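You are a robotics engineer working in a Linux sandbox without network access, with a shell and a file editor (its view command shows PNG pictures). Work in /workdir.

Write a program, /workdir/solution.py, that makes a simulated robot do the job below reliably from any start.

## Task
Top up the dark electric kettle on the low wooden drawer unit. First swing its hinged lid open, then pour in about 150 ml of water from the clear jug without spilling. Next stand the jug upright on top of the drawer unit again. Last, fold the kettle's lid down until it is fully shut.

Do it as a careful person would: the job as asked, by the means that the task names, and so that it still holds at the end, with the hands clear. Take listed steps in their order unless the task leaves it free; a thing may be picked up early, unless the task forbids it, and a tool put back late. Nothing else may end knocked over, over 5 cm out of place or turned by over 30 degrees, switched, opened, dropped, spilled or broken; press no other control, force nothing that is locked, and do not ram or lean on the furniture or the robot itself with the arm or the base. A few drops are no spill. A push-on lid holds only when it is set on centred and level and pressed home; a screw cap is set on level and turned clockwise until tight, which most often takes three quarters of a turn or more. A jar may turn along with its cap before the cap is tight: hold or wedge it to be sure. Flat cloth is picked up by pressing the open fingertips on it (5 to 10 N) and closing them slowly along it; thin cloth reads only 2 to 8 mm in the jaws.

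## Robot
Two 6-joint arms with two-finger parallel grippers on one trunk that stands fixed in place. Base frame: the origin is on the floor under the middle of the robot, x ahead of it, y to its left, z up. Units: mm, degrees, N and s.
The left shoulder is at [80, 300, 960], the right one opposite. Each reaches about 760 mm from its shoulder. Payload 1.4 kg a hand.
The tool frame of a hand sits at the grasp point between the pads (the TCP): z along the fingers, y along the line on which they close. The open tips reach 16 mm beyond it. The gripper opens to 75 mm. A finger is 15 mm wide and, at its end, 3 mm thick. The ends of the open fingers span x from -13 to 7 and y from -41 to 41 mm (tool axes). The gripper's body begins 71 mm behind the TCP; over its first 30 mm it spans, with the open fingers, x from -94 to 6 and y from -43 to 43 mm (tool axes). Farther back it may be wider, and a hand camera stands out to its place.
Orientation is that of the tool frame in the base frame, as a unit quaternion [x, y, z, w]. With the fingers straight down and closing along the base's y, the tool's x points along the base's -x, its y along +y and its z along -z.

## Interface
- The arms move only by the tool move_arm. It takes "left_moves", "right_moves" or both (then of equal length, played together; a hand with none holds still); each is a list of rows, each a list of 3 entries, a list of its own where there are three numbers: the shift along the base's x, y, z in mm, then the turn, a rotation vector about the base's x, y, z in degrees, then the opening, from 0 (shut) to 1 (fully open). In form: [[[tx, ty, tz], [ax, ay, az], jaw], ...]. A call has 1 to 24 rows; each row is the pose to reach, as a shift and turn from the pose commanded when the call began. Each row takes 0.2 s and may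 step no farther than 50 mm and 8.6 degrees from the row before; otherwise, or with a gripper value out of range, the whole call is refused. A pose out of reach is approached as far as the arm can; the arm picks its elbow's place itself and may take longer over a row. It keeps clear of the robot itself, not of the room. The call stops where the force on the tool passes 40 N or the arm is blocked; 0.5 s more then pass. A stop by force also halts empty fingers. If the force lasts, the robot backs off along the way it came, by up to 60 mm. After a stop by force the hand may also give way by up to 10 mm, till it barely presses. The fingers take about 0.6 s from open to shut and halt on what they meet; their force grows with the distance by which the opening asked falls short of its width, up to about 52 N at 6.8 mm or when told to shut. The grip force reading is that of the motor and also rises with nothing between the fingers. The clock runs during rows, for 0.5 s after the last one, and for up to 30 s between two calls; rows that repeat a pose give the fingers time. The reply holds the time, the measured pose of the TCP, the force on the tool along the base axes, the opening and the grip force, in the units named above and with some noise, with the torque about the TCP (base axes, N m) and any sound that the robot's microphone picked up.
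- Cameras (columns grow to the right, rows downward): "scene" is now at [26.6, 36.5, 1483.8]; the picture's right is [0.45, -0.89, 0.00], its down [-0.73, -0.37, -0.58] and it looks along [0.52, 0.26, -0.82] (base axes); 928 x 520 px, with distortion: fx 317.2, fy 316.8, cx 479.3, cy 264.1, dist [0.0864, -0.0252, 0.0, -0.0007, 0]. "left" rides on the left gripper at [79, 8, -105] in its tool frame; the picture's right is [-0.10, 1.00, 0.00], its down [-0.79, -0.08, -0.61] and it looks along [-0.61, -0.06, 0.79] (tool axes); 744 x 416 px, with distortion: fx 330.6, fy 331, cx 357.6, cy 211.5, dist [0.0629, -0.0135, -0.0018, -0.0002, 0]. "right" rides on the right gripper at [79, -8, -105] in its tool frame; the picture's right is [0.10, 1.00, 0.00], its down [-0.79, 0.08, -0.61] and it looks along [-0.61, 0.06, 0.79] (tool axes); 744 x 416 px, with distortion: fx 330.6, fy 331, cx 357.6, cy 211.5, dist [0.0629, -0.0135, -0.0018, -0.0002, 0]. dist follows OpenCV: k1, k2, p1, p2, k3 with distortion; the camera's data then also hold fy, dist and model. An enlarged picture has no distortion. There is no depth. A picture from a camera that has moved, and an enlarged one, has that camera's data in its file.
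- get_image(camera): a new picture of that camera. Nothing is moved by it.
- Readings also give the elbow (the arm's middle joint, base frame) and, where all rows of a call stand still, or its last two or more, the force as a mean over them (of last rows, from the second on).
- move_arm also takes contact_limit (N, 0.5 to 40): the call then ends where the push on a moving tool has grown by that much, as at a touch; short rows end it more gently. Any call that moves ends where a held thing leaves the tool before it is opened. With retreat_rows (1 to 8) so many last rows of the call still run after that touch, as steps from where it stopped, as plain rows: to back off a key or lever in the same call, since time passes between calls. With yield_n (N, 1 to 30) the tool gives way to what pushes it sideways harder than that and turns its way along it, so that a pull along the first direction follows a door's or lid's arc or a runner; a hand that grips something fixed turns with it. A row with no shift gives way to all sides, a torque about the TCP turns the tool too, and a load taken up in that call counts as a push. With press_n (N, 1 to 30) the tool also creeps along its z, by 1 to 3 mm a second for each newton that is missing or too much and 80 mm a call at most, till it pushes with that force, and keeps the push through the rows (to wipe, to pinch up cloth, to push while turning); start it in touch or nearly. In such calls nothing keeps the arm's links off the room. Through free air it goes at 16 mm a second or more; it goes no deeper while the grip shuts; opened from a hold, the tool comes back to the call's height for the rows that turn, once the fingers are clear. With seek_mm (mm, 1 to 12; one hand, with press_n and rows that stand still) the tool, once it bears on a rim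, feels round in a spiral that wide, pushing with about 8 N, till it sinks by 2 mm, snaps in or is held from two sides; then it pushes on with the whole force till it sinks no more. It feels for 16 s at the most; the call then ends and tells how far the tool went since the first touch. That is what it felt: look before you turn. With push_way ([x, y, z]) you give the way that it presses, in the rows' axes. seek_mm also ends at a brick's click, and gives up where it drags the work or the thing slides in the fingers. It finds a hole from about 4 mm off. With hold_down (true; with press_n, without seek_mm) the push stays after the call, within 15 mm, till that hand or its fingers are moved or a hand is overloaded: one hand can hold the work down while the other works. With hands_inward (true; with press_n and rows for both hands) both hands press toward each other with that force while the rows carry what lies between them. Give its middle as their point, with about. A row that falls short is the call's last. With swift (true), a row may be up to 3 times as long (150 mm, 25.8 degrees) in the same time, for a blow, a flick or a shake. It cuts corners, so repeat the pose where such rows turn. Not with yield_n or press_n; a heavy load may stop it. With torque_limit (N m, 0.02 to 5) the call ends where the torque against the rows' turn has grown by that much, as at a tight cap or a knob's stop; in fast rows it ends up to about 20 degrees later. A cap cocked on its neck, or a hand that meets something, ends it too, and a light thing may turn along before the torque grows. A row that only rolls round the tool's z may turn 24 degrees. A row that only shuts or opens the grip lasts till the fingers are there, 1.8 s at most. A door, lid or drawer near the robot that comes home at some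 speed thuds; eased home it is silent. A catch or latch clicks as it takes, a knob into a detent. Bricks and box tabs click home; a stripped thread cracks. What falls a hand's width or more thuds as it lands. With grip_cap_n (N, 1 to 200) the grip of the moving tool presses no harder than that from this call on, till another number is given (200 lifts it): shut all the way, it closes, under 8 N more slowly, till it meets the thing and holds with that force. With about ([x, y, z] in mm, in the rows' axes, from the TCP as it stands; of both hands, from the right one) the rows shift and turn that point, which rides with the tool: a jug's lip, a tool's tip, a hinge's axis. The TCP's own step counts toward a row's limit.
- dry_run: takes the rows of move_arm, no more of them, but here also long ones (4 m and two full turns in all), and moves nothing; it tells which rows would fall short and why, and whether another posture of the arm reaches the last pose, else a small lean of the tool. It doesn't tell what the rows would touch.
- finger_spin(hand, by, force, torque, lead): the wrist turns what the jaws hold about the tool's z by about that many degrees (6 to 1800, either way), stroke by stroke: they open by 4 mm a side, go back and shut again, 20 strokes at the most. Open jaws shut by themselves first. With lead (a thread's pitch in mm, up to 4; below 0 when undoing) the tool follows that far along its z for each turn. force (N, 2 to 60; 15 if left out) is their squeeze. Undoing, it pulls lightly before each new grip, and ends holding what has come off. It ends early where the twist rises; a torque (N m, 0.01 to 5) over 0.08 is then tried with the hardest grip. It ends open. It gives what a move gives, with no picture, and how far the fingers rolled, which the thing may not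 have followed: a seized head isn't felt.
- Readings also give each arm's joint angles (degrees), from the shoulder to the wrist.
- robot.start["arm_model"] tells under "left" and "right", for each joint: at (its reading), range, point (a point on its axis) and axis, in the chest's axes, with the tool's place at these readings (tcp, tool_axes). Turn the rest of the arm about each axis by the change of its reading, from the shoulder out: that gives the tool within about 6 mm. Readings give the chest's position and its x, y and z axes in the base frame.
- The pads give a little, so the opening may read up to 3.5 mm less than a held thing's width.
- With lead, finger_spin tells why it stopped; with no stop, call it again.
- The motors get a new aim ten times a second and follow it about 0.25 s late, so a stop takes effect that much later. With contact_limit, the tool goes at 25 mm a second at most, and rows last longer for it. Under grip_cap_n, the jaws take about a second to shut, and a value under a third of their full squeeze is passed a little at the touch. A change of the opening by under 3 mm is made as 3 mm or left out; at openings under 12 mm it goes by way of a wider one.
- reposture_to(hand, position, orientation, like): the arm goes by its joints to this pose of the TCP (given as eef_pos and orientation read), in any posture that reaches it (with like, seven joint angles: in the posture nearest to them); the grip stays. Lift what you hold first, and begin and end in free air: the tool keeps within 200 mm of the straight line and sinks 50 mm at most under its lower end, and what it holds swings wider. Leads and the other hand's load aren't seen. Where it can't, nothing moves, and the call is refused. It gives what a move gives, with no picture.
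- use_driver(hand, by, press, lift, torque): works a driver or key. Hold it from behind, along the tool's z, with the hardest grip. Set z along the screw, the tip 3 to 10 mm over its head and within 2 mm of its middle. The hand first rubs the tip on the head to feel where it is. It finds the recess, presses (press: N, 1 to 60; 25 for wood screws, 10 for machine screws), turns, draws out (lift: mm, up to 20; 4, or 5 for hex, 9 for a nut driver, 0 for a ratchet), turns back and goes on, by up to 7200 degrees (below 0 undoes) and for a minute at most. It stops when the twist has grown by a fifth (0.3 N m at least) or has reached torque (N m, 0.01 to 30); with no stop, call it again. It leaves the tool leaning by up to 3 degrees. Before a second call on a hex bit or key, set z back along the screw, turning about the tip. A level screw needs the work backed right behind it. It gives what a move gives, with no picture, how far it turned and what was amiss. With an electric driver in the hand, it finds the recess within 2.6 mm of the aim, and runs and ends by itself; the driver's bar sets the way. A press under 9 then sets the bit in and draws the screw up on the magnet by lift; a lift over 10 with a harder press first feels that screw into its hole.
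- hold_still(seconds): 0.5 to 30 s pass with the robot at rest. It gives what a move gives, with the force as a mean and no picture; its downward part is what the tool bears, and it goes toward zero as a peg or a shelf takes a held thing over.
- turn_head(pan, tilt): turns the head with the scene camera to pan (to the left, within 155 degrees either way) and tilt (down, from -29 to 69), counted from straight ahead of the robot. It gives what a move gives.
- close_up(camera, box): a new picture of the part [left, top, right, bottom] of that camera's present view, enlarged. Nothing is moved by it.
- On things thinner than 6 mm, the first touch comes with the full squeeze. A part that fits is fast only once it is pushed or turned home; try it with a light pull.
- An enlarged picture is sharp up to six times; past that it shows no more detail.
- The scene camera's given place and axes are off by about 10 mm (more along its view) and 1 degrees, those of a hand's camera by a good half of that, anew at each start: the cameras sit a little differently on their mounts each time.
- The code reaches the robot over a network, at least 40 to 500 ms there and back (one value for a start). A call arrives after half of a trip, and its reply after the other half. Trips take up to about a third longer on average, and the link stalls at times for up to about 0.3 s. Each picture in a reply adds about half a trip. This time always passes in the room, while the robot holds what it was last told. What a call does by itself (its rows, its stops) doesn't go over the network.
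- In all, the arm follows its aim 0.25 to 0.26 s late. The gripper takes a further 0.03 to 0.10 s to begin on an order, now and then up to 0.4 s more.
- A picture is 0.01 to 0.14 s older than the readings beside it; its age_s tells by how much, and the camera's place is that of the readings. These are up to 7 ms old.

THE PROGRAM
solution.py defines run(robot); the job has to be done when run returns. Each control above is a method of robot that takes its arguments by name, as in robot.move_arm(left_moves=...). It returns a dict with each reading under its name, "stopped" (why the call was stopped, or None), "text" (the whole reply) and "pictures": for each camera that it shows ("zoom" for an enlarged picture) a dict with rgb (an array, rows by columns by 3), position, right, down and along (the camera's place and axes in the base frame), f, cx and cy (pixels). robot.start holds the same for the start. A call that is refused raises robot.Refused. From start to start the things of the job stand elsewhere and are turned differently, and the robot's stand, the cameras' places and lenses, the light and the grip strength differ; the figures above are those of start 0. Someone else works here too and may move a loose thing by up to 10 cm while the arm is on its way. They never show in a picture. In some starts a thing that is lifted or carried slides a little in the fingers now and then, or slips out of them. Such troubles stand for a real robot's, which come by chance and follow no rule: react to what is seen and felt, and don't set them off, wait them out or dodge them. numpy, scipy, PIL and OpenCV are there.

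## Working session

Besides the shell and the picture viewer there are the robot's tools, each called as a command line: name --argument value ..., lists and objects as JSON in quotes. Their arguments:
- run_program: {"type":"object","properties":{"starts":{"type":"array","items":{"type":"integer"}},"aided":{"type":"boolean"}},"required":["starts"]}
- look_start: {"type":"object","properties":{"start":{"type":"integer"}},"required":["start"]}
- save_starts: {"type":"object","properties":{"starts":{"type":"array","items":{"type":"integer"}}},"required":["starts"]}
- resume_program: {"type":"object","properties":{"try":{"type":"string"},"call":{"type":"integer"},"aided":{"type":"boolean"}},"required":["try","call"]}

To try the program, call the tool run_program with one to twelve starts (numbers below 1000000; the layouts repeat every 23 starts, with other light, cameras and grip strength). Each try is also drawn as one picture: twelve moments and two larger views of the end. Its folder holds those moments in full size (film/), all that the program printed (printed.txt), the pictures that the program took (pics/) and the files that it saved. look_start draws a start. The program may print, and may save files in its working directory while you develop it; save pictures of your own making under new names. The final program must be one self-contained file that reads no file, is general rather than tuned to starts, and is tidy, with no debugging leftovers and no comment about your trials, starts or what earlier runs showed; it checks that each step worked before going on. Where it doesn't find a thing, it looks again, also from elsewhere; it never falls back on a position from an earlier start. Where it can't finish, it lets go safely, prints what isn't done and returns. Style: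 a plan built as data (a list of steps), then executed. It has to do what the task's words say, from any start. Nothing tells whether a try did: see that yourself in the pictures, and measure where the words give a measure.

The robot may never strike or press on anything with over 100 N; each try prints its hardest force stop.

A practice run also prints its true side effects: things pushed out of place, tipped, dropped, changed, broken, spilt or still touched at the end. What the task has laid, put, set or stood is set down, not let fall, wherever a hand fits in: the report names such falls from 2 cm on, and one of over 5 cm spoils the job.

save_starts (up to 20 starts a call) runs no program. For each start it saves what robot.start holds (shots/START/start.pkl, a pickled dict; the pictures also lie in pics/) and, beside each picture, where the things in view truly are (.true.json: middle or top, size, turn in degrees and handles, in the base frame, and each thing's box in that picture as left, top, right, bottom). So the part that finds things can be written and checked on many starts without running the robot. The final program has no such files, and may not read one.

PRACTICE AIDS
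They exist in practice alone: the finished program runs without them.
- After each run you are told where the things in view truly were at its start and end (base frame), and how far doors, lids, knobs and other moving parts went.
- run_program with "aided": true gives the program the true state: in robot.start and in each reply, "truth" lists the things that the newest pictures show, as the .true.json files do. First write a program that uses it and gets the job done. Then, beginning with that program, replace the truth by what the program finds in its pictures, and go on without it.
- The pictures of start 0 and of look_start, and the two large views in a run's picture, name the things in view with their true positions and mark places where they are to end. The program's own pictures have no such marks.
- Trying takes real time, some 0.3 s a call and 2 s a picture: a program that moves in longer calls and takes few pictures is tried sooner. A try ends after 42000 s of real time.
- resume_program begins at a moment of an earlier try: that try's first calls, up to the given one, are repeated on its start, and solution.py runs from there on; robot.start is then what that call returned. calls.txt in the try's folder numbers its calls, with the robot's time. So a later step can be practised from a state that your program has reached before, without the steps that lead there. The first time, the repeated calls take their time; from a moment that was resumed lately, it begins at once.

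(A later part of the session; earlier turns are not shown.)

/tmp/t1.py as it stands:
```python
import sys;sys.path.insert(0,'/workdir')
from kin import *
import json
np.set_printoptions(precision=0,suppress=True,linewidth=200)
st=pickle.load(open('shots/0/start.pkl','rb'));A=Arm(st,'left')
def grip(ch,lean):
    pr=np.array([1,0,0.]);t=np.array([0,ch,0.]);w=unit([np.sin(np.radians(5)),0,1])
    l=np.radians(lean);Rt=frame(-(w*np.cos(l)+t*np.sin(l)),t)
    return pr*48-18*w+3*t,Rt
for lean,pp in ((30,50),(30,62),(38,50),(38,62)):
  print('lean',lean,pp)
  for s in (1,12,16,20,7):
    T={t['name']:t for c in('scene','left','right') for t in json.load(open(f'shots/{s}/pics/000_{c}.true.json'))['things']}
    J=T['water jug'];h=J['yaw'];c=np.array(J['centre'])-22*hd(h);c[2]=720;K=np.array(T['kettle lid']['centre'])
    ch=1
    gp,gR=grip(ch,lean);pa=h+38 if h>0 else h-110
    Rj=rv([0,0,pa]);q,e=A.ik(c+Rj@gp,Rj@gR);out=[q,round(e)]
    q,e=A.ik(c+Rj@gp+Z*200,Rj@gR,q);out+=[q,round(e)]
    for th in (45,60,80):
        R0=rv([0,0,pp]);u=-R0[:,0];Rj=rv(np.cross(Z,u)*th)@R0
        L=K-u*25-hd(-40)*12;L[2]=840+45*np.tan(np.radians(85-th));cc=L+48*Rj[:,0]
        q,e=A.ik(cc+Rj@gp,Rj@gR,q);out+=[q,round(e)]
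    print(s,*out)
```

```bash
cd /workdir && cat main.py
```

```text
"""Top up the kettle: open its lid, pour 150 ml from the jug, stand the jug down, shut the lid.

Things are found by fitting wire models of them to pictures: roughly with the head camera, then
closely with the camera of the hand that is to touch them. The left hand holds the kettle down by
its spout while the right hand lifts the lid by its knob. The left hand then takes the jug by its
rim and pours in portions, reading the water level after each.

Units are mm, degrees, N and ml. Poses are 4 x 4 matrices.
"""
from collections import namedtuple
from itertools import combinations, product

import cv2
import numpy as np
from scipy.optimize import brentq
from scipy.spatial.transform import Rotation

WANTED_ML = 150
X, Y, Z = np.eye(3)
inv, norm = np.linalg.inv, np.linalg.norm


class Trouble(Exception):
    """A step did not have the effect that it should have."""


def require(condition, complaint):
    if not condition:
        raise Trouble(complaint)


# ---------------------------------------------------------------------------- geometry

def unit(vector):
    return vector / norm(vector, axis=-1, keepdims=True)


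def lean(angle, start=X, toward=Y):
    """The direction that lies at this angle from one axis toward another."""
    angle = np.radians(angle)
    return np.multiply.outer(np.cos(angle), start) + np.multiply.outer(np.sin(angle), toward)


def bearing(vector):
    return np.degrees(np.arctan2(vector[1], vector[0]))


def motion(move=(0, 0, 0), turn=(0, 0, 0), about=(0, 0, 0)):
    """A turn (rotation vector) about a point, then a move. Takes batches as well."""
    move, turn = np.broadcast_arrays(np.asarray(move, float), np.asarray(turn, float))
    rotation = Rotation.from_rotvec(np.radians(turn)).as_matrix()
    result = np.tile(np.eye(4), move.shape[:-1] + (1, 1))
    result[..., :3, :3] = rotation
    result[..., :3, 3] = move + about - rotation @ about
    return result


def frame(z, x, origin):
    result = np.eye(4)
    y = unit(np.cross(z, x))
    result[:3] = np.c_[np.cross(y, unit(z)), y, unit(z), origin]
    return result


def where(pose):
    return pose[:3, 3]


def place(pose, points):
    points = np.atleast_2d(points)
    return points @ np.swapaxes(pose[..., :3, :3], -1, -2) + pose[..., None, :3, 3]


def gap(start, end):
    """The move and the turn that lead from one pose to another."""
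    turn = Rotation.from_matrix(end[:3, :3] @ start[:3, :3].T).as_rotvec(degrees=True)
    return where(end) - where(start), turn


def upright(pose):
    return frame(Z, pose[:3, 0], where(pose))


def tilt_of(pose):
    return np.degrees(np.arccos(np.clip(pose[2, 2], -1, 1)))


def path(start, end, stride=30, swing=6):
    """Poses along a straight way that begins and ends gently."""
    move, turn = gap(start, end)
    count = int(np.ceil(1.5 * max(1, norm(move) / stride, norm(turn) / swing)))
    shares = (1 - np.cos(np.linspace(0, np.pi, count + 1)[1:])) / 2
    return [motion(move * s, turn * s, where(start)) @ start for s in shares]


# ---------------------------------------------------------------------------- pictures

Curve = namedtuple("Curve", "points kind weight")


def blur(image, scale):
    return cv2.GaussianBlur(image, (0, 0), scale)


def slopes(image):
    return cv2.Sobel(image, -1, 1, 0, scale=1 / 8), cv2.Sobel(image, -1, 0, 1, scale=1 / 8)


def nearby_peak(image):
    return cv2.dilate(image, np.ones((5, 5), np.uint8))


def moved(curves, pose):
    return [curve._replace(points=place(pose, curve.points)) for curve in curves]


class View:
    """A picture with its camera, to which wire models can be fitted.

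    A curve of kind "edge" matches any edge, "dark" the outline of a dark thing, and "blue" a
    thin bluish line, as which the jug's edges and the water line show.
    """

    def __init__(self, picture):
        self.tone = blur(16 * np.sqrt(np.asarray(picture["rgb"], np.float32) + 8), 1)
        self.camera = frame(np.array(picture["along"]), picture["right"], picture["position"])
        self.focal = np.array([picture["f"], picture.get("fy", picture["f"])])
        self.centre = np.array([picture["cx"], picture["cy"]])
        self.distortion = picture.get("dist", np.zeros(5))
        self.maps = {}

    def eye(self, pose):
        """The camera's place in the frame of a thing at this pose."""
        return where(inv(pose) @ self.camera)

    def project(self, points):
        local = (points - where(self.camera)) @ self.camera[:3, :3]
        depth = np.maximum(local[..., 2], 1)
        x, y = local[..., 0] / depth, local[..., 1] / depth
        k1, k2, p1, p2 = self.distortion[:4]
        r2 = np.minimum(x * x + y * y, 2.5)
        gain = 1 + r2 * (k1 + k2 * r2) + 2 * (p1 * y + p2 * x)
        return np.stack([x * gain + p2 * r2, y * gain + p1 * r2], -1) * self.focal + self.centre

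    def features(self, kind):
        """For each pixel, the direction across the feature, scaled by how clear the feature is."""
        if kind == "dark":
            gx, gy = slopes(self.tone.mean(2))
            energy = gx * gx + gy * gy
            return np.dstack([gx, gy]) * (np.sqrt(energy) / (nearby_peak(energy) + 2))[..., None]
        if kind == "edge":
            gx, gy = slopes(self.tone)
            xx, yy, xy = (gx * gx).mean(2), (gy * gy).mean(2), (gx * gy).mean(2)
            return np.dstack([xx - yy, 2 * xy]) / (nearby_peak(xx + yy) + 1)[..., None]
        gx, gy = slopes(blur(self.tone @ np.float32([-1, .5, .5]), 1))
        (xx, xy), yy = slopes(gx), slopes(gy)[1]
        split = np.hypot(xx - yy, 2 * xy) + 1e-6
        energy = np.maximum(split - xx - yy, 0) ** 2 / 4
        clearness = energy / (nearby_peak(energy) + .02)
        return np.dstack([yy - xx, -2 * xy]) * (clearness / split)[..., None]

    def score(self, curves, scale=1):
        """How well each of a batch of models lies on the picture's features."""
        total = 0
        for points, kind, weight in curves:
            if (kind, scale) not in self.maps:
                if kind not in self.maps:
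                    self.maps[kind] = self.features(kind)
                self.maps[kind, scale] = blur(self.maps[kind], scale) * np.hypot(1, .7 * scale)
            pixels = self.project(points.reshape(-1, *points.shape[-2:])).astype(np.float32)
            found = cv2.remap(self.maps[kind, scale], pixels, None, cv2.INTER_LINEAR)
            along = np.gradient(pixels, axis=1)
            across = 1j * (along[..., 0] + 1j * along[..., 1])
            across /= np.abs(across) + 1e-6
            if kind != "dark":
                across *= across
            total += weight * (found[..., 0] * across.real + found[..., 1] * across.imag).mean(1)
        return total / sum(curve.weight for curve in curves)

    def fit(self, model, spread, coarsest=8, runs=2):
        """The parameters, about zero within their spread, at which the model scores best."""
        random = np.random.default_rng(0)
        count, results = len(spread), []
        for _ in range(runs):
            mean, cover = np.zeros(count), np.eye(count)
            for scale in (s for s in (14, 8, 4, 2, 1, .6) if s <= coarsest):
                for _ in range(6):
                    trials = random.multivariate_normal(mean, cover, 60 * count)
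                    merit = self.score(model(trials * spread), scale) - .004 * (trials ** 2).sum(1)
                    steps = trials[np.argsort(-merit)[:7 * count]] - mean
                    mean = mean + steps.mean(0)
                    cover = .25 * cover + .75 * steps.T @ steps / len(steps)
                cover *= 1.5
            results.append((self.score(model(mean[None] * spread))[0], mean * spread))
        score, best = max(results, key=lambda result: result[0])
        return best, score

    def fit_pose(self, shape, guess, slack, twist, pivot=None, coarsest=8, runs=2):
        """The pose of a shape that is off its guess by a move and a turn about the pivot."""
        pivot = where(guess) if pivot is None else pivot

        def pose(p):
            return motion(turn=p[..., 3:], about=pivot) @ motion(p[..., :3]) @ guess

        curves = shape(self.eye(guess))
        spread = np.r_[np.ones(3) * slack, np.ones(3) * twist]
        best, score = self.fit(lambda p: moved(curves, pose(p)), spread, coarsest, runs)
        if coarsest > 2:
            return self.fit_pose(shape, pose(best), slack / 4, twist / 3, pivot, 2, 1)
        return pose(best), score

    def candidates(self, curves, height, count):
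        """The places at this height where the curves lie best on the picture."""
        axis = np.arange(-600, 600, 7.)
        spots = np.array(list(product(axis + 600, axis, [height])))
        pixels = self.project(spots)
        spots = spots[((pixels > 0) & (pixels < self.tone.shape[1::-1])).all(1)]
        merit = self.score(moved(curves, motion(spots)), 2)
        for _ in range(count):
            best = spots[merit.argmax()]
            merit[norm(spots - best, axis=1) < 40] = -1
            yield best


# ---------------------------------------------------------------------------- the things' shapes

UNIT_HEIGHT = 600
FINGER = np.array([[-34.8, .8, -19.9], [-7.2, .1, 15], [5.4, .2, 15.6],
                   [5.9, 2.8, 15.5], [6.3, 7.3, -12.1], [6.7, 16.8, -36]])

# The kettle's frame sits in the middle of its mouth; x points from the spout to the hinge.
KETTLE_HEIGHT, KETTLE_RADIUS, LID_OPEN = 222, 70, 85
HINGE, KNOB, KNOB_HALF = np.array([67, 0, 7.]), np.array([-42, 0, 20.5]), np.array([7.4, 14.8, 6.6])

# The jug's frame sits in the middle of its rim.
JUG_HEIGHT, JUG_DEPTH, JUG_RADIUS, JUG_BORE, JUG_TAPER = 120, 116, 48.6, 46.9, 1 / 12


def line(start, end, count=8):
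    """Points of a straight edge, without its rounded ends."""
    return np.linspace(start, end, count + 2)[1:-1]


def ring(radius, height, start=0, end=360, count=48):
    return lean(np.linspace(start, end, count)) * radius + Z * height


def tube(spine, radius, eye):
    """One of the two outlines of a round bar; the sign of the radius tells which."""
    return spine + radius * unit(np.cross(np.gradient(spine, axis=0), eye - spine))


def flanks(eye, top, bottom, depth, kind, weight):
    """The two side outlines of a cone, and the bearings at which they lie."""
    share = (top + eye[2] * (top - bottom) / depth) / np.hypot(*eye[:2])
    half = np.degrees(np.arccos(np.clip(share, -1, 1)))
    sides = bearing(eye) - half, bearing(eye) + half
    return [Curve(line(lean(s) * top, lean(s) * bottom - Z * depth, 16), kind, weight)
            for s in sides], sides


def finger_shape(width):
    curves = []
    for side in (1, -1):
        corners = ((FINGER + Y * width / 2) * [1, side, 1])[::-side]
        for start, end in zip(corners, corners[1:]):
            count = 10 if norm(end - start) > 5 else 4
            curves.append(Curve(line(start, end, count), "dark", count))
    return curves


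def lid_swing(angle):
    return motion(turn=np.multiply.outer(angle, Y), about=HINGE)


def knob_shape(eye, weight=.25):
    curves, axes = [], np.diag(KNOB_HALF)
    for (i, j), a, b in product(combinations(range(3), 2), (1, -1), (1, -1)):
        if a * (eye - KNOB)[i] > KNOB_HALF[i] or b * (eye - KNOB)[j] > KNOB_HALF[j]:
            middle, half = KNOB + a * axes[i] + b * axes[j], axes[3 - i - j]
            curves.append(Curve(line(middle - half, middle + half, 5), "edge", weight))
    return curves


def lid_shape(eye):
    """The lid in its own frame: seen from above its far edge and knob, from below all its edge."""
    if eye[2] < -40:
        return [Curve(tube(ring(62, 7), -6, eye), "edge", 3)]
    far = ring(63, 9, bearing(eye) + 70, bearing(eye) + 290)
    return [Curve(tube(far, 4.8, eye), "edge", 3)] + knob_shape(eye)


def kettle_shape(eye, angle=0):
    curves, (first, last) = flanks(eye, 70, 75.5, 190, "edge", .7)
    if angle > 30:
        curves.append(Curve(ring(69.5, 0), "edge", 3))
    else:
        curves.append(Curve(ring(69, 1, first + 10, last - 10, 24), "edge", 1.5))
    curves.append(Curve(ring(79.5, -198, bearing(eye) - 80, bearing(eye) + 80, 24), "edge", .7))
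    curves += [Curve(line([-89, 0, -1], [-66, y, -1]), "edge", .3) for y in (-25, 25)]
    swing = lid_swing(angle)
    return curves + moved(lid_shape(place(inv(swing), eye)[0]), swing)


def jug_shape(eye):
    curves, _ = flanks(eye, 49, 39.2, JUG_HEIGHT, "blue", .6)
    floor = ring(37.3, -JUG_DEPTH, bearing(eye) - 60, bearing(eye) + 60, 16)
    return curves + [Curve(ring(JUG_RADIUS, 0), "blue", 3), Curve(floor, "blue", .6)]


def handle_shape(eye):
    corners = np.array([[50, 0, -18], [82.5, 0, -18], [82.5, 0, -84], [45, 0, -84]])
    return [Curve(tube(line(start, end), radius, eye), "blue", 1)
            for start, end in zip(corners, corners[1:]) for radius in (5, -5)]


def water_line(level, slope_x=0., slope_y=0.):
    """Where a surface that cuts the jug's axis at this level meets the wall. Takes batches."""
    level, slope_x, slope_y = (np.asarray(v)[..., None] for v in (level, slope_x, slope_y))
    around = ring(1, 0, count=60)
    rise = slope_x * around[:, 0] + slope_y * around[:, 1]
    radius = (JUG_BORE + JUG_TAPER * level) / (1 - JUG_TAPER * rise)
    return [Curve(around * radius[..., None] + Z * (level + rise * radius)[..., None], "blue", 1)]


def volume_under(level, slope=0.):
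    """What the jug holds under a surface at this level on the axis and this slope across it."""
    height = np.linspace(-JUG_DEPTH, 0, 465)
    radius = JUG_BORE + JUG_TAPER * height
    wet = np.arccos(np.clip((height - level) / (slope * radius + 1e-9), -1, 1))
    return (radius ** 2 * (wet - np.sin(2 * wet) / 2)).mean() * JUG_DEPTH / 1000


def tilt_that_keeps(volume):
    """The tilt at which this much water just reaches the jug's lip."""
    def excess(tilt):
        slope = np.tan(np.radians(tilt))
        return volume_under(-JUG_BORE * slope, slope) - np.clip(volume, 3, 600)
    return brentq(excess, 0, 88)


def read_water(view, jug, slope_slack):
    """The volume in a jug that stands or hangs about upright, and how clearly its line shows."""
    slope = -jug[2, :2] / jug[2, 2]
    levels = np.arange(2 - JUG_DEPTH, -15)
    level = levels[view.score(moved(water_line(levels, *slope), jug), 2).argmax()]
    start = np.r_[level, slope]
    best, score = view.fit(lambda p: moved(water_line(*(start + p).T), jug),
                           np.array([2, slope_slack, slope_slack]), 4)
    return volume_under(level + best[0]), score


def read_lid(view, kettle):
    """The lid's angle, and how clearly the lid shows."""
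    def score(angle, scale):
        lid = kettle @ lid_swing(angle)
        return view.score(moved(lid_shape(view.eye(lid)), lid), scale)[0]

    rough = max(np.arange(0, 90, 1.5), key=lambda angle: score(angle, 2))
    angle = max(rough + np.arange(-2, 2, .1), key=lambda angle: score(angle, 1))
    return angle, score(angle, 1)


# ---------------------------------------------------------------------------- the robot

STIFFNESS = np.array([80, 80, 80, 10, 10, 10])      # of the joints, N m per radian
STICTION = np.array([.19, .72, .33, .42, .3, .3])   # by how many degrees a joint trails its aim
BIAS_LIMIT = np.array([1.5, 2, 2, 4, 4, 4])


class Arm:
    """One arm, steered through its joints, which are soft and do not read quite true."""

    def __init__(self, link, side):
        self.link, self.side = link, side
        model, chest = link.state["arm_model"][side], np.array(link.state["chest position"])
        self.used = [i for i, axis in enumerate(model["axis"]) if norm(axis) > .5]
        self.zero, self.range, points, axes = (
            np.array(model[key], float)[self.used] for key in ("at", "range", "point", "axis"))
        self.points, self.axes = points + chest, unit(axes)
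        tool_axes = np.array(model["tool_axes"])
        self.tool = frame(tool_axes[2], tool_axes[0], model["tcp"] + chest)
        self.skew = np.zeros(6)     # true joint angles less their readings, as far as seen
        self.bias = np.zeros(6)     # what the aim needs beyond friction and load
        self.way = np.zeros(6)      # the direction in which each joint last moved
        self.load = 0, np.zeros(3)  # the weight in the hand, and its place in the tool frame
        self.mount = None           # the camera's pose in the tool frame
        self.jaw = 1.
        self.aim = self.goal = self.joints()
        self.park = motion([-40, 0, 60]) @ self.pose()

    def reading(self, name):
        return self.link.state[f"{self.side}_{name}"]

    def chain(self, joints):
        """The tool's pose, with a point on each joint's axis and its direction."""
        pose, points, axes = np.eye(4), [], []
        for angle, point, axis in zip(joints - self.zero, self.points, self.axes):
            points.append(place(pose, point)[0])
            axes.append(pose[:3, :3] @ axis)
            pose = pose @ motion(turn=axis * angle, about=point)
        return pose @ self.tool, np.array(points), np.array(axes)

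    def solve(self, target, joints):
        """Joint angles near the given ones for a pose, and by how much they miss it."""
        for _ in range(40):
            pose, points, axes = self.chain(joints)
            move, turn = gap(pose, target)
            miss = np.r_[move, 200 * np.radians(turn)]
            if norm(miss) < .03:
                break
            rates = np.c_[np.cross(axes, where(pose) - points), 200 * axes]
            step = np.degrees(np.linalg.solve(rates @ rates.T + 25 * np.eye(6), rates @ miss))
            step *= min(1, 15 / np.abs(step).max())
            joints = np.clip(joints + step, self.range[:, 0] + 2, self.range[:, 1] - 2)
        return joints, norm(miss)

    def read_pose(self):
        turn = Rotation.from_quat(self.reading("orientation")).as_rotvec(degrees=True)
        return motion(self.reading("eef_pos"), turn)

    def joints(self):
        return self.solve(self.read_pose(), np.array(self.reading("joint angles"))[self.used])[0]

    def pose(self):
        return self.chain(self.joints() + self.skew)[0]

    def give(self, joints, force, at, torque=(0, 0, 0)):
        """How far the aim must lie beyond these joint angles to exert a force at a tool point."""
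        pose, points, axes = self.chain(joints)
        levers = np.cross(axes, place(pose, at) - points) / 1000
        return np.degrees((levers @ force + axes @ torque) / STIFFNESS)

    def drive(self, aims, **options):
        """Send the joint aims, cut into rows of an allowed length."""
        steps, last = [], self.aim
        for aim in aims:
            move, turn = gap(self.chain(last)[0], self.chain(aim)[0])
            count = int(np.ceil(max(1, norm(move) / 38, norm(turn) / 7)))
            steps += list(np.linspace(last, aim, count + 1)[1:])
            last = aim
        for first in range(0, len(steps), 24):
            start, part = self.chain(self.aim)[0], steps[first:first + 24]
            rows = [[*(v.tolist() for v in gap(start, self.chain(aim)[0])), self.jaw] for aim in part]
            stop = self.link.call("move_arm", **{f"{self.side}_moves": rows}, **options)["stopped"]
            self.aim = self.joints() if stop else part[-1]
            require(not stop, f"the {self.side} arm was stopped: {stop}")

    def ramp(self, aim, rows, still=0):
        self.drive(list(np.linspace(self.aim, aim, rows + 1)[1:]) + [aim] * still)

    def set_jaw(self, opening, force=200):
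        """Open or shut the fingers where they are; returns their width."""
        self.jaw = opening
        self.drive([self.aim] * 7, grip_cap_n=force)
        return self.reading("width")

    def follow(self, poses):
        joints, aims = self.joints(), []
        weight, weight_at = self.load
        for pose in poses:
            true, miss = self.solve(pose, joints + self.skew)
            require(miss < 12, f"a pose is out of the {self.side} arm's reach")
            change, joints = true - self.skew - joints, true - self.skew
            self.way = np.where(np.abs(change) > .02, np.sign(change), self.way)
            aims.append(joints + self.way * STICTION + self.bias + self.give(joints, Z * weight, weight_at))
        self.goal = joints
        self.drive(aims)

    def go(self, target, stride=30, swing=6, within=None):
        """Move straight to a pose; with a tolerance, make up for what the joints then lack."""
        self.follow(path(self.pose(), target, stride, swing))
        for _ in range(4 if within else 0):
            joints = self.joints()
            move, turn = gap(self.chain(joints)[0], self.chain(self.goal)[0])
            if norm(move) < within and norm(turn) < within / 2:
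                break
            lack = np.where(np.abs(self.goal - joints) > .07, self.goal - joints, 0)
            way = np.where(lack != 0, np.sign(lack), self.way)
            bias = np.clip(self.bias + .8 * lack, -BIAS_LIMIT, BIAS_LIMIT)
            self.ramp(self.aim + bias - self.bias + .8 * (way - self.way) * STICTION, 1, 1)
            self.way, self.bias = way, bias

    def look(self):
        view = View(self.link.call("get_image", camera=self.side)["pictures"][self.side])
        if self.mount is not None:
            view.camera = self.pose() @ self.mount
        return view

    def calibrate_camera(self):
        """Learn the camera's place on the hand from where the open fingers show."""
        for _ in range(3):
            view = self.look()
            view.camera = inv(self.read_pose()) @ view.camera
            curves = finger_shape(self.reading("width"))
            error, score = view.fit(lambda p: moved(curves, motion(p)), np.full(3, 6), runs=4)
            if score > .5:
                self.mount = motion(-error) @ view.camera
                return
            self.go(motion(Z * 25) @ self.pose() @ motion(turn=Y * -12))
        raise Trouble(f"the {self.side} fingers do not show in their camera")

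    def locate(self, shape, guess, slack, twist, least):
        """Find an upright thing with the hand's camera. Its seeming tilt tells the wrist's skew."""
        view = self.look()
        before, points, axes = self.chain(self.joints() + self.skew)
        seen, score = view.fit_pose(shape, guess, slack, twist, points[3], 14 if slack > 6 else 8, 3)
        if score < least:
            return None
        wrist = axes[3:]
        self.skew[3:] += np.linalg.solve(wrist @ wrist.T + .01 * np.eye(3), wrist @ gap(seen, guess)[1])
        return upright(self.pose() @ inv(before) @ seen)


class Link:
    """The robot's controls, with the newest readings and the sounds heard."""

    def __init__(self, robot):
        self.robot, self.state, self.heard = robot, dict(robot.start), ""

    def call(self, control, **arguments):
        try:
            reply = getattr(self.robot, control)(**arguments)
        except self.robot.Refused as refusal:
            raise Trouble(f"{control} was refused: {refusal}") from refusal
        self.state.update(reply)
        self.heard += "".join(row for row in reply["text"].splitlines() if row.startswith("heard"))
        return reply


class Head:
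    """The head camera. What it finds is in its own, slightly displaced, idea of the base frame."""

    POSTS = [(0, 57), (20, 62), (-20, 52), (0, 42)]

    def __init__(self, link):
        self.link, self.view = link, None

    def turn(self, pan, tilt):
        self.link.call("turn_head", pan=pan, tilt=tilt)
        self.view = View(self.link.call("get_image", camera="scene")["pictures"]["scene"])

    def close_up(self, middle, reach):
        size = np.array(self.view.tone.shape[1::-1])
        half = size / size[1] * reach * self.view.focal[0] / norm(middle - where(self.view.camera))
        half = np.minimum(half, size / 2 - 1)
        centre = np.clip(self.view.project(middle), half, size - half)
        box = [int(value) for value in (*(centre - half), *(centre + half))]
        return View(self.link.call("close_up", camera="scene", box=box)["pictures"]["zoom"])

    def find_kettle(self):
        outline = [Curve(ring(68, 9), "dark", 1)]
        for spot in self.view.candidates(outline, UNIT_HEIGHT + KETTLE_HEIGHT, 3):
            view = self.close_up(spot - Z * 50, 140)
            guess = view.fit_pose(lambda eye: outline, motion(spot), 10, .1)[0]
            turned = [guess @ motion(turn=Z * angle) for angle in range(0, 360, 4)]
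            guess = max(turned, key=lambda k: view.score(moved(kettle_shape(view.eye(k)), k), 2)[0])
            kettle, score = view.fit_pose(kettle_shape, guess, 8, np.array([.7, .7, 3]))
            if score > .3:
                return kettle
        return None

    def find_jug(self, near):
        """The jug's pose, with x along its handle, and the volume in it."""
        height = near[2] - KETTLE_HEIGHT + JUG_HEIGHT
        wide = self.close_up(np.r_[near[:2], height], 330)
        for spot in wide.candidates([Curve(ring(JUG_RADIUS, 0), "blue", 1)], height, 4):
            view = self.close_up(spot - Z * 50, 110)
            jug, score = view.fit_pose(jug_shape, motion(spot), 8, np.array([.7, .7, .01]))
            volume, clearness = read_water(view, jug, .004)
            if score > .2 and clearness > .2:
                turned = [jug @ motion(turn=Z * angle) for angle in range(360)]
                return max(turned, key=lambda j: view.score(moved(handle_shape(view.eye(j)), j))[0]), volume
        return None

    def search(self, name, find, *hints):
        """Look for a thing, from other head positions too if it does not show."""
        for post in self.POSTS:
            self.turn(*post)
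            found = find(*hints)
            if found is not None:
                return found
        raise Trouble(f"the {name} is nowhere to be seen")

    def check_lid(self, kettle, expected):
        """The kettle's pose once more, and its lid's angle; None if it is no longer there."""
        view = self.close_up(where(kettle), 160)
        kettle, _ = view.fit_pose(lambda eye: kettle_shape(eye, expected), kettle, 4, np.array([.3, .3, 2]))
        angle, score = read_lid(view, kettle)
        return (kettle, angle) if score > .2 else None
```

```bash
cd /workdir && cat t1.py dbg.py && ls && wc -l *.py
```

```text
from dbg import *
class FL:
    def __init__(s,D):s.D=D
class FH(Head):
    def __init__(s,D):s.D=D;s.view=View(D['scene']);s.log=[]
    def close_up(s,m,reach):
        s.log.append(m);return View(s.D[{140:'kettle',330:'wide',110:'jug',160:'kettle'}[reach]])
for s in [0,1,5,7,12,16,20,15]:
    D=load('017',s);h=FH(D);t=time.time();K=h.find_kettle();t1=time.time()
    Kt=np.array(D['T']['kettle lid']['centre'])-Z*8;J=D['T']['water jug'];c=np.array(J['centre'])-22*lean(J['yaw'])+Z*60
    v=View(D['kettle']);sk=v.score(moved(kettle_shape(v.eye(K)),K))[0]
    j,V=h.find_jug(where(K));t2=time.time();v=View(D['jug'])
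    print(s,len(h.log),'K',where(K)-Kt,'%.1f %.1f sc %.2f'%(bearing(K[:3,0]),tilt_of(K),sk),'J',where(j)-c,'yaw %.1f V %.1f'%(bearing(j[:3,0])-J['yaw'],V),'%.2f %.2f'%(v.score(moved(jug_shape(v.eye(j)),j))[0],read_water(v,j,.004)[1]),'t %.1f %.1f'%(t1-t,t2-t1),'lid %.1f %.2f'%read_lid(View(D['kettle']),K))
print([round(tilt_that_keeps(v),1) for v in (20,50,75,100,130,200,280,400)])
import pickle,sys,json,glob,numpy as np,cv2,time
from PIL import Image
import main as M
from main import *
np.set_printoptions(precision=1,suppress=True,linewidth=200)
def sheet(ims,cols,W,out='/tmp/m.png'):
    ims=[cv2.resize(np.asarray(i,np.uint8),(W,round(i.shape[0]*W/i.shape[1])),interpolation=cv2.INTER_AREA if W<i.shape[1] else cv2.INTER_CUBIC) for i in ims]
    h=max(i.shape[0] for i in ims);rows=(len(ims)+cols-1)//cols
    A=np.zeros((h*rows,W*cols,3),np.uint8)
    for k,i in enumerate(ims):A[(k//cols)*h:(k//cols)*h+i.shape[0],(k%cols)*W:(k%cols+1)*W]=i
    Image.fromarray(A).save(out)
def load(run,s): return pickle.load(open(f'/workdir/runs/{run}_start{s}/D.pkl','rb'))
def pic(path):
    p=json.load(open(path[:-4]+'.json'));p['rgb']=np.array(Image.open(path).convert('RGB'));return p
def draw(view,curves,k=2,box=None,col=(255,0,0)):
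    rgb=np.clip((view.tone/16)**2-8,0,255)
    im=cv2.resize((255*(rgb/255)**.6).astype(np.uint8),None,fx=k,fy=k,interpolation=cv2.INTER_CUBIC)
    for c in curves:
        for u,v in view.project(c.points).reshape(-1,2):
            if abs(u)<3000 and abs(v)<3000: cv2.circle(im,(int(round(((u+.5)*k-.5)*16)),int(round(((v+.5)*k-.5)*16))),24,col,-1,cv2.LINE_AA,4)
    if box: im=im[box[1]*k:box[3]*k,box[0]*k:box[2]*k]
    return im
dbg.py
dv.py
e1.py
e10.py
e11.py
e2.py
e3.py
e4.py
e5.py
e6.py
e7.py
e8.py
e9.py
f1.py
f2.py
f3.py
f4.py
fitf.py
fitk.py
kin.py
lib0.py
lib1.py
lib2.py
main.py
models.py
mont.py
pics
runs
shots
show.sh
sm.py
solution.py
start0
t1.py
tab.py
vis.py
   22 dbg.py
   45 dv.py
   27 e1.py
   30 e10.py
   30 e11.py
   10 e2.py
   30 e3.py
   26 e4.py
   25 e5.py
   47 e6.py
   38 e7.py
   20 e8.py
   19 e9.py
   24 f1.py
   12 f2.py
   42 f3.py
   42 f4.py
   18 fitf.py
   17 fitk.py
   37 kin.py
   92 lib0.py
  110 lib1.py
  160 lib2.py
  590 main.py
   10 models.py
    9 mont.py
    9 sm.py
  190 solution.py
   14 t1.py
   11 tab.py
   77 vis.py
 1833 total
```

```bash
cd /workdir && cat lib2.py e10.py
```

```text
import numpy as np, pickle, time
from scipy.spatial.transform import Rotation as Rot
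np.set_printoptions(precision=1,suppress=True,linewidth=200)
def rv(v): return Rot.from_rotvec(np.radians(v)).as_matrix()
def rvec(R): return np.degrees(Rot.from_matrix(R).as_rotvec())
def unit(v):
    v=np.asarray(v,float); return v/np.linalg.norm(v)
def hd(a): return np.array([np.cos(np.radians(a)),np.sin(np.radians(a)),0.])
Z=np.array([0,0,1.])
def frame(z,x):
    z=unit(z);x=unit(np.asarray(x,float)-z*(z@x));return np.c_[x,np.cross(z,x),z]
def proj(p,X):
    d=np.asarray(X,float)-p['position']
    x,y,z=d@p['right'],d@p['down'],d@p['along']
    return p['cx']+p['f']*x/z,p['cy']+p['f']*y/z
def axrot(a,t):
    c,s=np.cos(t),np.sin(t);x,y,z=a;C=1-c
    return np.array([[c+x*x*C,x*y*C-z*s,x*z*C+y*s],[y*x*C+z*s,c+y*y*C,y*z*C-x*s],[z*x*C-y*s,z*y*C+x*s,c+z*z*C]])
STIFF=np.array([80,80,80,10,10,10.]);STICK=np.array([.19,.72,.33,.42,.3,.3])
class Arm:
    def __init__(s,b,side):
        start=b.r.start;s.b=b;s.side=side
        m=b.model[side]; c=np.array(start['chest position'])
        s.idx=[i for i in range(7) if np.linalg.norm(m['axis'][i])>0.5]
        s.at=np.array(m['at'])[s.idx]; s.rng=np.array(m['range'])[s.idx]
        s.pt=np.array(m['point'])[s.idx]+c; s.ax=np.array([unit(m['axis'][i]) for i in s.idx])
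        s.tcp=np.array(m['tcp'])+c; s.R0=Rot.from_matrix(np.array(m['tool_axes']).T).as_matrix()
        s.jaw=1.;s.aim=s.q();s.way=np.zeros(6);s.bias=np.zeros(6);s.load=0;s.com=np.zeros(3)
    def get(s,k): return s.b.last[s.side+'_'+k]
    def pose(s): return np.array(s.get('eef_pos')),Rot.from_quat(s.get('orientation')).as_matrix()
    def q(s): return s.ik(*s.pose(),np.array(s.get('joint angles'))[s.idx])[0]
    def fk(s,q):
        R=np.eye(3);t=np.zeros(3);P=[];A=[]
        for i in range(6):
            P.append(R@s.pt[i]+t);A.append(R@s.ax[i])
            Ri=axrot(s.ax[i],np.radians(q[i]-s.at[i]))
            t=t+R@(s.pt[i]-Ri@s.pt[i]);R=R@Ri
        return R@s.tcp+t,R@s.R0,np.array(P),np.array(A)
    def ik(s,p,R,q,it=60):
        q=np.array(q,float)
        for k in range(it):
            p0,R0,P,A=s.fk(q)
            e=np.r_[p-p0,200*Rot.from_matrix(R@R0.T).as_rotvec()]
            if np.linalg.norm(e)<0.03:break
            J=np.vstack([np.cross(A,p0-P).T,200*A.T])
            d=np.degrees(np.linalg.solve(J.T@J+25*np.eye(6),J.T@e))
            d*=min(1,15/np.abs(d).max())
            q=np.clip(q+d,s.rng[:,0]+1,s.rng[:,1]-1)
        return q,np.linalg.norm(e)
    def give(s,q,F,M=(0,0,0),at=(0,0,0)):
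        p,R,P,A=s.fk(q)
        return np.degrees((np.cross(A,p+R@np.array(at,float)-P)@np.array(F,float)/1000+A@np.array(M,float))/STIFF)
    def drive(s,aims,jaw=None,**kw):
        if jaw is not None:s.jaw=jaw
        fine=[];prev=s.aim
        for q in aims:
            (pa,Ra),(pb,Rb_)=s.fk(prev)[:2],s.fk(q)[:2]
            n=int(np.ceil(max(1,np.linalg.norm(pb-pa)/40,np.linalg.norm(rvec(Rb_@Ra.T))/7.5)))
            fine+=[prev+(q-prev)*k/n for k in range(1,n+1)];prev=q
        aims=fine
        while len(aims):
            part,aims=aims[:24],aims[24:]
            p0,R0=s.fk(s.aim)[:2];rows=[]
            for q in part:
                p,R=s.fk(q)[:2];rows.append([list(map(float,p-p0)),list(map(float,rvec(R@R0.T))),float(s.jaw)])
            r=s.b.take(s.b.r.move_arm(**{s.side+'_moves':rows},**kw))
            s.aim=np.array(part[-1])
            if r['stopped']:
                print('STOP',r['stopped']);s.aim=s.q();break
        return r
    def ramp(s,aim,n=3,still=0,**kw):
        return s.drive([s.aim+(aim-s.aim)*k/n for k in list(range(1,n+1))+[n]*still],**kw)
    def line(s,p,R=None,step=30,turn=6):
        p0,R0=s.pose();R=R0 if R is None else R;w=rvec(R@R0.T)
        n=int(max(2,np.ceil(np.linalg.norm(p-p0)/step),np.ceil(np.linalg.norm(w)/turn)))
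        return [(p0+(p-p0)*k/n,rv(w*k/n)@R0) for k in range(1,n+1)]
    def follow(s,poses,**kw):
        q=s.q();aims=[]
        for p,R in poses:
            qn,e=s.ik(p,R,q)
            if e>2:print('IK',e)
            s.way=np.where(np.abs(qn-q)>0.02,np.sign(qn-q),s.way);q=qn
            aims.append(q+s.way*STICK+s.bias+s.give(q,Z*s.load,at=s.com))
        s.goal=q
        return s.drive(aims,**kw)
    def goto(s,p,R=None,step=30,turn=6,tol=None,**kw):
        R=s.pose()[1] if R is None else R
        r=s.follow(s.line(np.asarray(p,float),R,step,turn),**kw)
        if tol:s.settle(tol)
        return r
    def settle(s,tol,tries=5):
        pg=s.fk(s.goal)[0]
        for k in range(tries):
            if np.linalg.norm(s.pose()[0]-pg)<tol:break
            e=s.goal-s.q();way=np.where(np.abs(e)>0.07,np.sign(e),s.way)
            aim=s.aim+e*(np.abs(e)>0.07)+(way-s.way)*STICK*0.8;s.way=way
            s.ramp(aim,1,1)
class Rb:
    def __init__(s,robot):
        s.r=robot;s.T={};s.model=robot.start['arm_model']
        s.take(robot.start)
        s.scene=robot.start['pictures'].get('scene')
        s.L=Arm(s,'left');s.R=Arm(s,'right')
    def take(s,r):
        if 'left_eef_pos' in r: s.last=r
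        for t in r.get('truth',[]) or []: s.T[t['name']]=t
        return r
    def zoom(s,X,mm=130):
        p=s.scene;u,v=proj(p,X);hh=mm*p['f']/np.linalg.norm(np.asarray(X)-p['position'])
        return s.take(s.r.close_up(camera='scene',box=[int(u-hh*1.78),int(v-hh),int(u+hh*1.78),int(v+hh)]))['pictures']['zoom']
    def head(s,pan,tilt):
        s.take(s.r.turn_head(pan=pan,tilt=tilt));s.scene=s.take(s.r.get_image(camera='scene'))['pictures']['scene']
def two(b,tag):
    r=b.last;l=b.T['kettle lid'];k=b.T['electric kettle']
    f=lambda v:' '.join('%.1f'%x for x in v)
    print(tag,'t',r['clock'],'|L',f(r['left_eef_pos']),':',f(r['left_force']),'|R',f(r['right_eef_pos']),':',f(r['right_force']),':',f(r['right_ft_torque']),'w',r['right_width'],'|lid',l['now'],'K',f(k['centre']),k['tilt'],*[x for x in r['text'].split('\n') if not x.startswith(('left','right','chest','head','clock'))])

def openlid(b):
    L=b.T['kettle lid'];kn=np.array(L['handles'][0]);pv=np.array(L['pivot']);ax=unit(L['axis']);c=np.array(L['centre'])
    d=np.cross(ax,Z);l,r=b.L,b.R
    th=np.radians(65)
    R=frame(-Z*np.cos(th)+d*np.sin(th),-Z)
    tip=np.array([7,0,16.])
    sp=c-d*81-ax*4;sp[2]=822
    p=sp-R@tip
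    lh,rh=l.pose(),r.pose()
    l.goto(l.pose()[0]+[-40,0,50]);l.goto(p+Z*40-d*20,R,jaw=0);l.goto(p+Z*10,R,tol=1)
    be=np.radians(25)
    Rr=frame(ax*np.cos(be)-Z*np.sin(be),-Z)
    pk=kn+Z*(16*np.sin(be)+7*np.cos(be)-5)
    r.goto(pk-ax*70+Z*25,Rr,jaw=0.4);r.goto(pk+Z*6,Rr,step=15,tol=1)
    r.goto(pk-Z*6,Rr,step=4)
    r.ramp(r.aim,1,1,jaw=0)
    l.goto(p-Z*4,R,step=4)
    ql=l.q();a0=l.aim.copy()
    l.ramp(a0+l.give(ql,-Z*18,at=tip),10)
    qr=r.q();p0,R0=r.pose()
    def ang():
        u=p0-pv;v=r.pose()[0]-pv;return np.degrees(np.arctan2(np.cross(u,v)@ax,u@v-(u@ax)*(v@ax)))
    for F in range(4,22,1):
        r.ramp(qr+r.give(qr,Z*F,ax*min(1.1,F*0.12),at=(0,0,8)),2,0)
        if b.T['kettle lid']['now']>2 or b.T['electric kettle']['tilt']>5:break
    two(b,'pop %d'%F)
    def arc(a): return pv+rv(ax*a)@(p0-pv),rv(ax*a)@R0
    a=ang()+3
    r.ramp(r.ik(*arc(a),r.q())[0],5,grip_cap_n=25)
    l.ramp(a0,8)
    l.goto(p+Z*10-d*50,R)
    r.follow([arc(x) for x in np.linspace(ang(),87,18)[1:]]);two(b,'open %.1f'%(ang()))
    r.ramp(r.aim,1,2,jaw=0.5)
    p,R=r.pose();r.goto(p-R[:,2]*70);r.goto(rh[0]+[0,0,40],rh[1]);two(b,'clear')
    l.goto(lh[0],lh[1],jaw=1)
def look(b,cam): return b.take(b.r.get_image(camera=cam))['pictures'][cam]
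def jl(b,tag):
    r=b.last;j=b.T['water jug'];f=lambda v:' '.join('%.1f'%x for x in v)
    p,R=b.L.pose()
    print(tag,'t',r['clock'],'|L',f(p),'z',f(R[:,2]*100),'F',f(r['left_force']),'w',r['left_width'],r['left_grip_force'],'|J',f(j['centre']),'tilt',j['tilt'],'yaw',j['yaw'],{k:v for k,v in j.items() if k not in('name','centre','size','yaw','tilt','foot_top_z','box')},*[x for x in r['text'].split('\n') if not x.startswith(('left','right','chest','head','clock'))])
def grip(lean,depth=18):
    t=np.array([0,1,0.]);w=unit([np.sin(np.radians(5)),0,1]);l=np.radians(lean)
    return np.array([48,0,0.])-depth*w+0*t,frame(-(w*np.cos(l)+t*np.sin(l)),t)
def run(robot):
    b=Rb(robot);b.head(0,55);l=b.L
    K=np.array(b.T['kettle lid']['centre'])
    J=b.T['water jug'];h=J['yaw'];c=np.array(J['centre'])-22*hd(h);c[2]=720
    b.zoom(c-Z*50,80)
    openlid(b);b.zoom(K+Z*30,130)
    gp,gR=grip(35,14);pa=h+42 if h>0 else h-110
    Rj=rv([0,0,pa]);p=c+Rj@gp;R=Rj@gR
    l.goto(p+Z*70,R,jaw=0.5,tol=2)
    l.goto(p,R,step=8,tol=1);jl(b,'at')
    l.ramp(l.aim,1,4,jaw=0);jl(b,'grip');look(b,'left')
    l.load=4;l.com=gR.T@(np.array([0,0,-85])-gp)
    l.goto(p+Z*210,R,step=12,tol=2);jl(b,'lift');look(b,'left')
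    def pose(th):
        R0=rv([0,0,48]);u=-R0[:,0];Rj=rv(np.cross(Z,u)*th)@R0
        L=K-u*25-hd(-40)*12;L[2]=842+45*np.tan(np.radians(85-th));cc=L+48*Rj[:,0]
        return cc+Rj@gp,Rj@gR
    pp,RR=pose(35);l.goto(pp+Z*15,RR,step=12,turn=3,tol=2);jl(b,'over');look(b,'left');b.zoom(K+Z*30,130)
    last=35
    for th in (45,50,54,58,62,66,70,74):
        l.follow([pose(x) for x in np.arange(last+1,th+.1,1)]);last=th
        jl(b,'th %d'%th);look(b,'left');b.zoom(K+Z*30,130)
        b.take(robot.hold_still(seconds=2));jl(b,'   ');look(b,'left')
    l.follow([pose(x) for x in np.arange(last-3,34,-3)])
    l.goto(p+Z*210,R,step=12,turn=3);look(b,'left')
    l.load=2.5
    l.goto(p+Z*15,R,step=12,tol=2);jl(b,'low')
    l.load=0
    l.goto(p,R,step=2);jl(b,'down')
    l.ramp(l.aim,1,4,jaw=0.5);l.goto(p+Z*150,R);l.goto(p+Z*150+[0,200,0],R);jl(b,'end');b.zoom(c-Z*50,80);b.zoom(K+Z*30,130)
```

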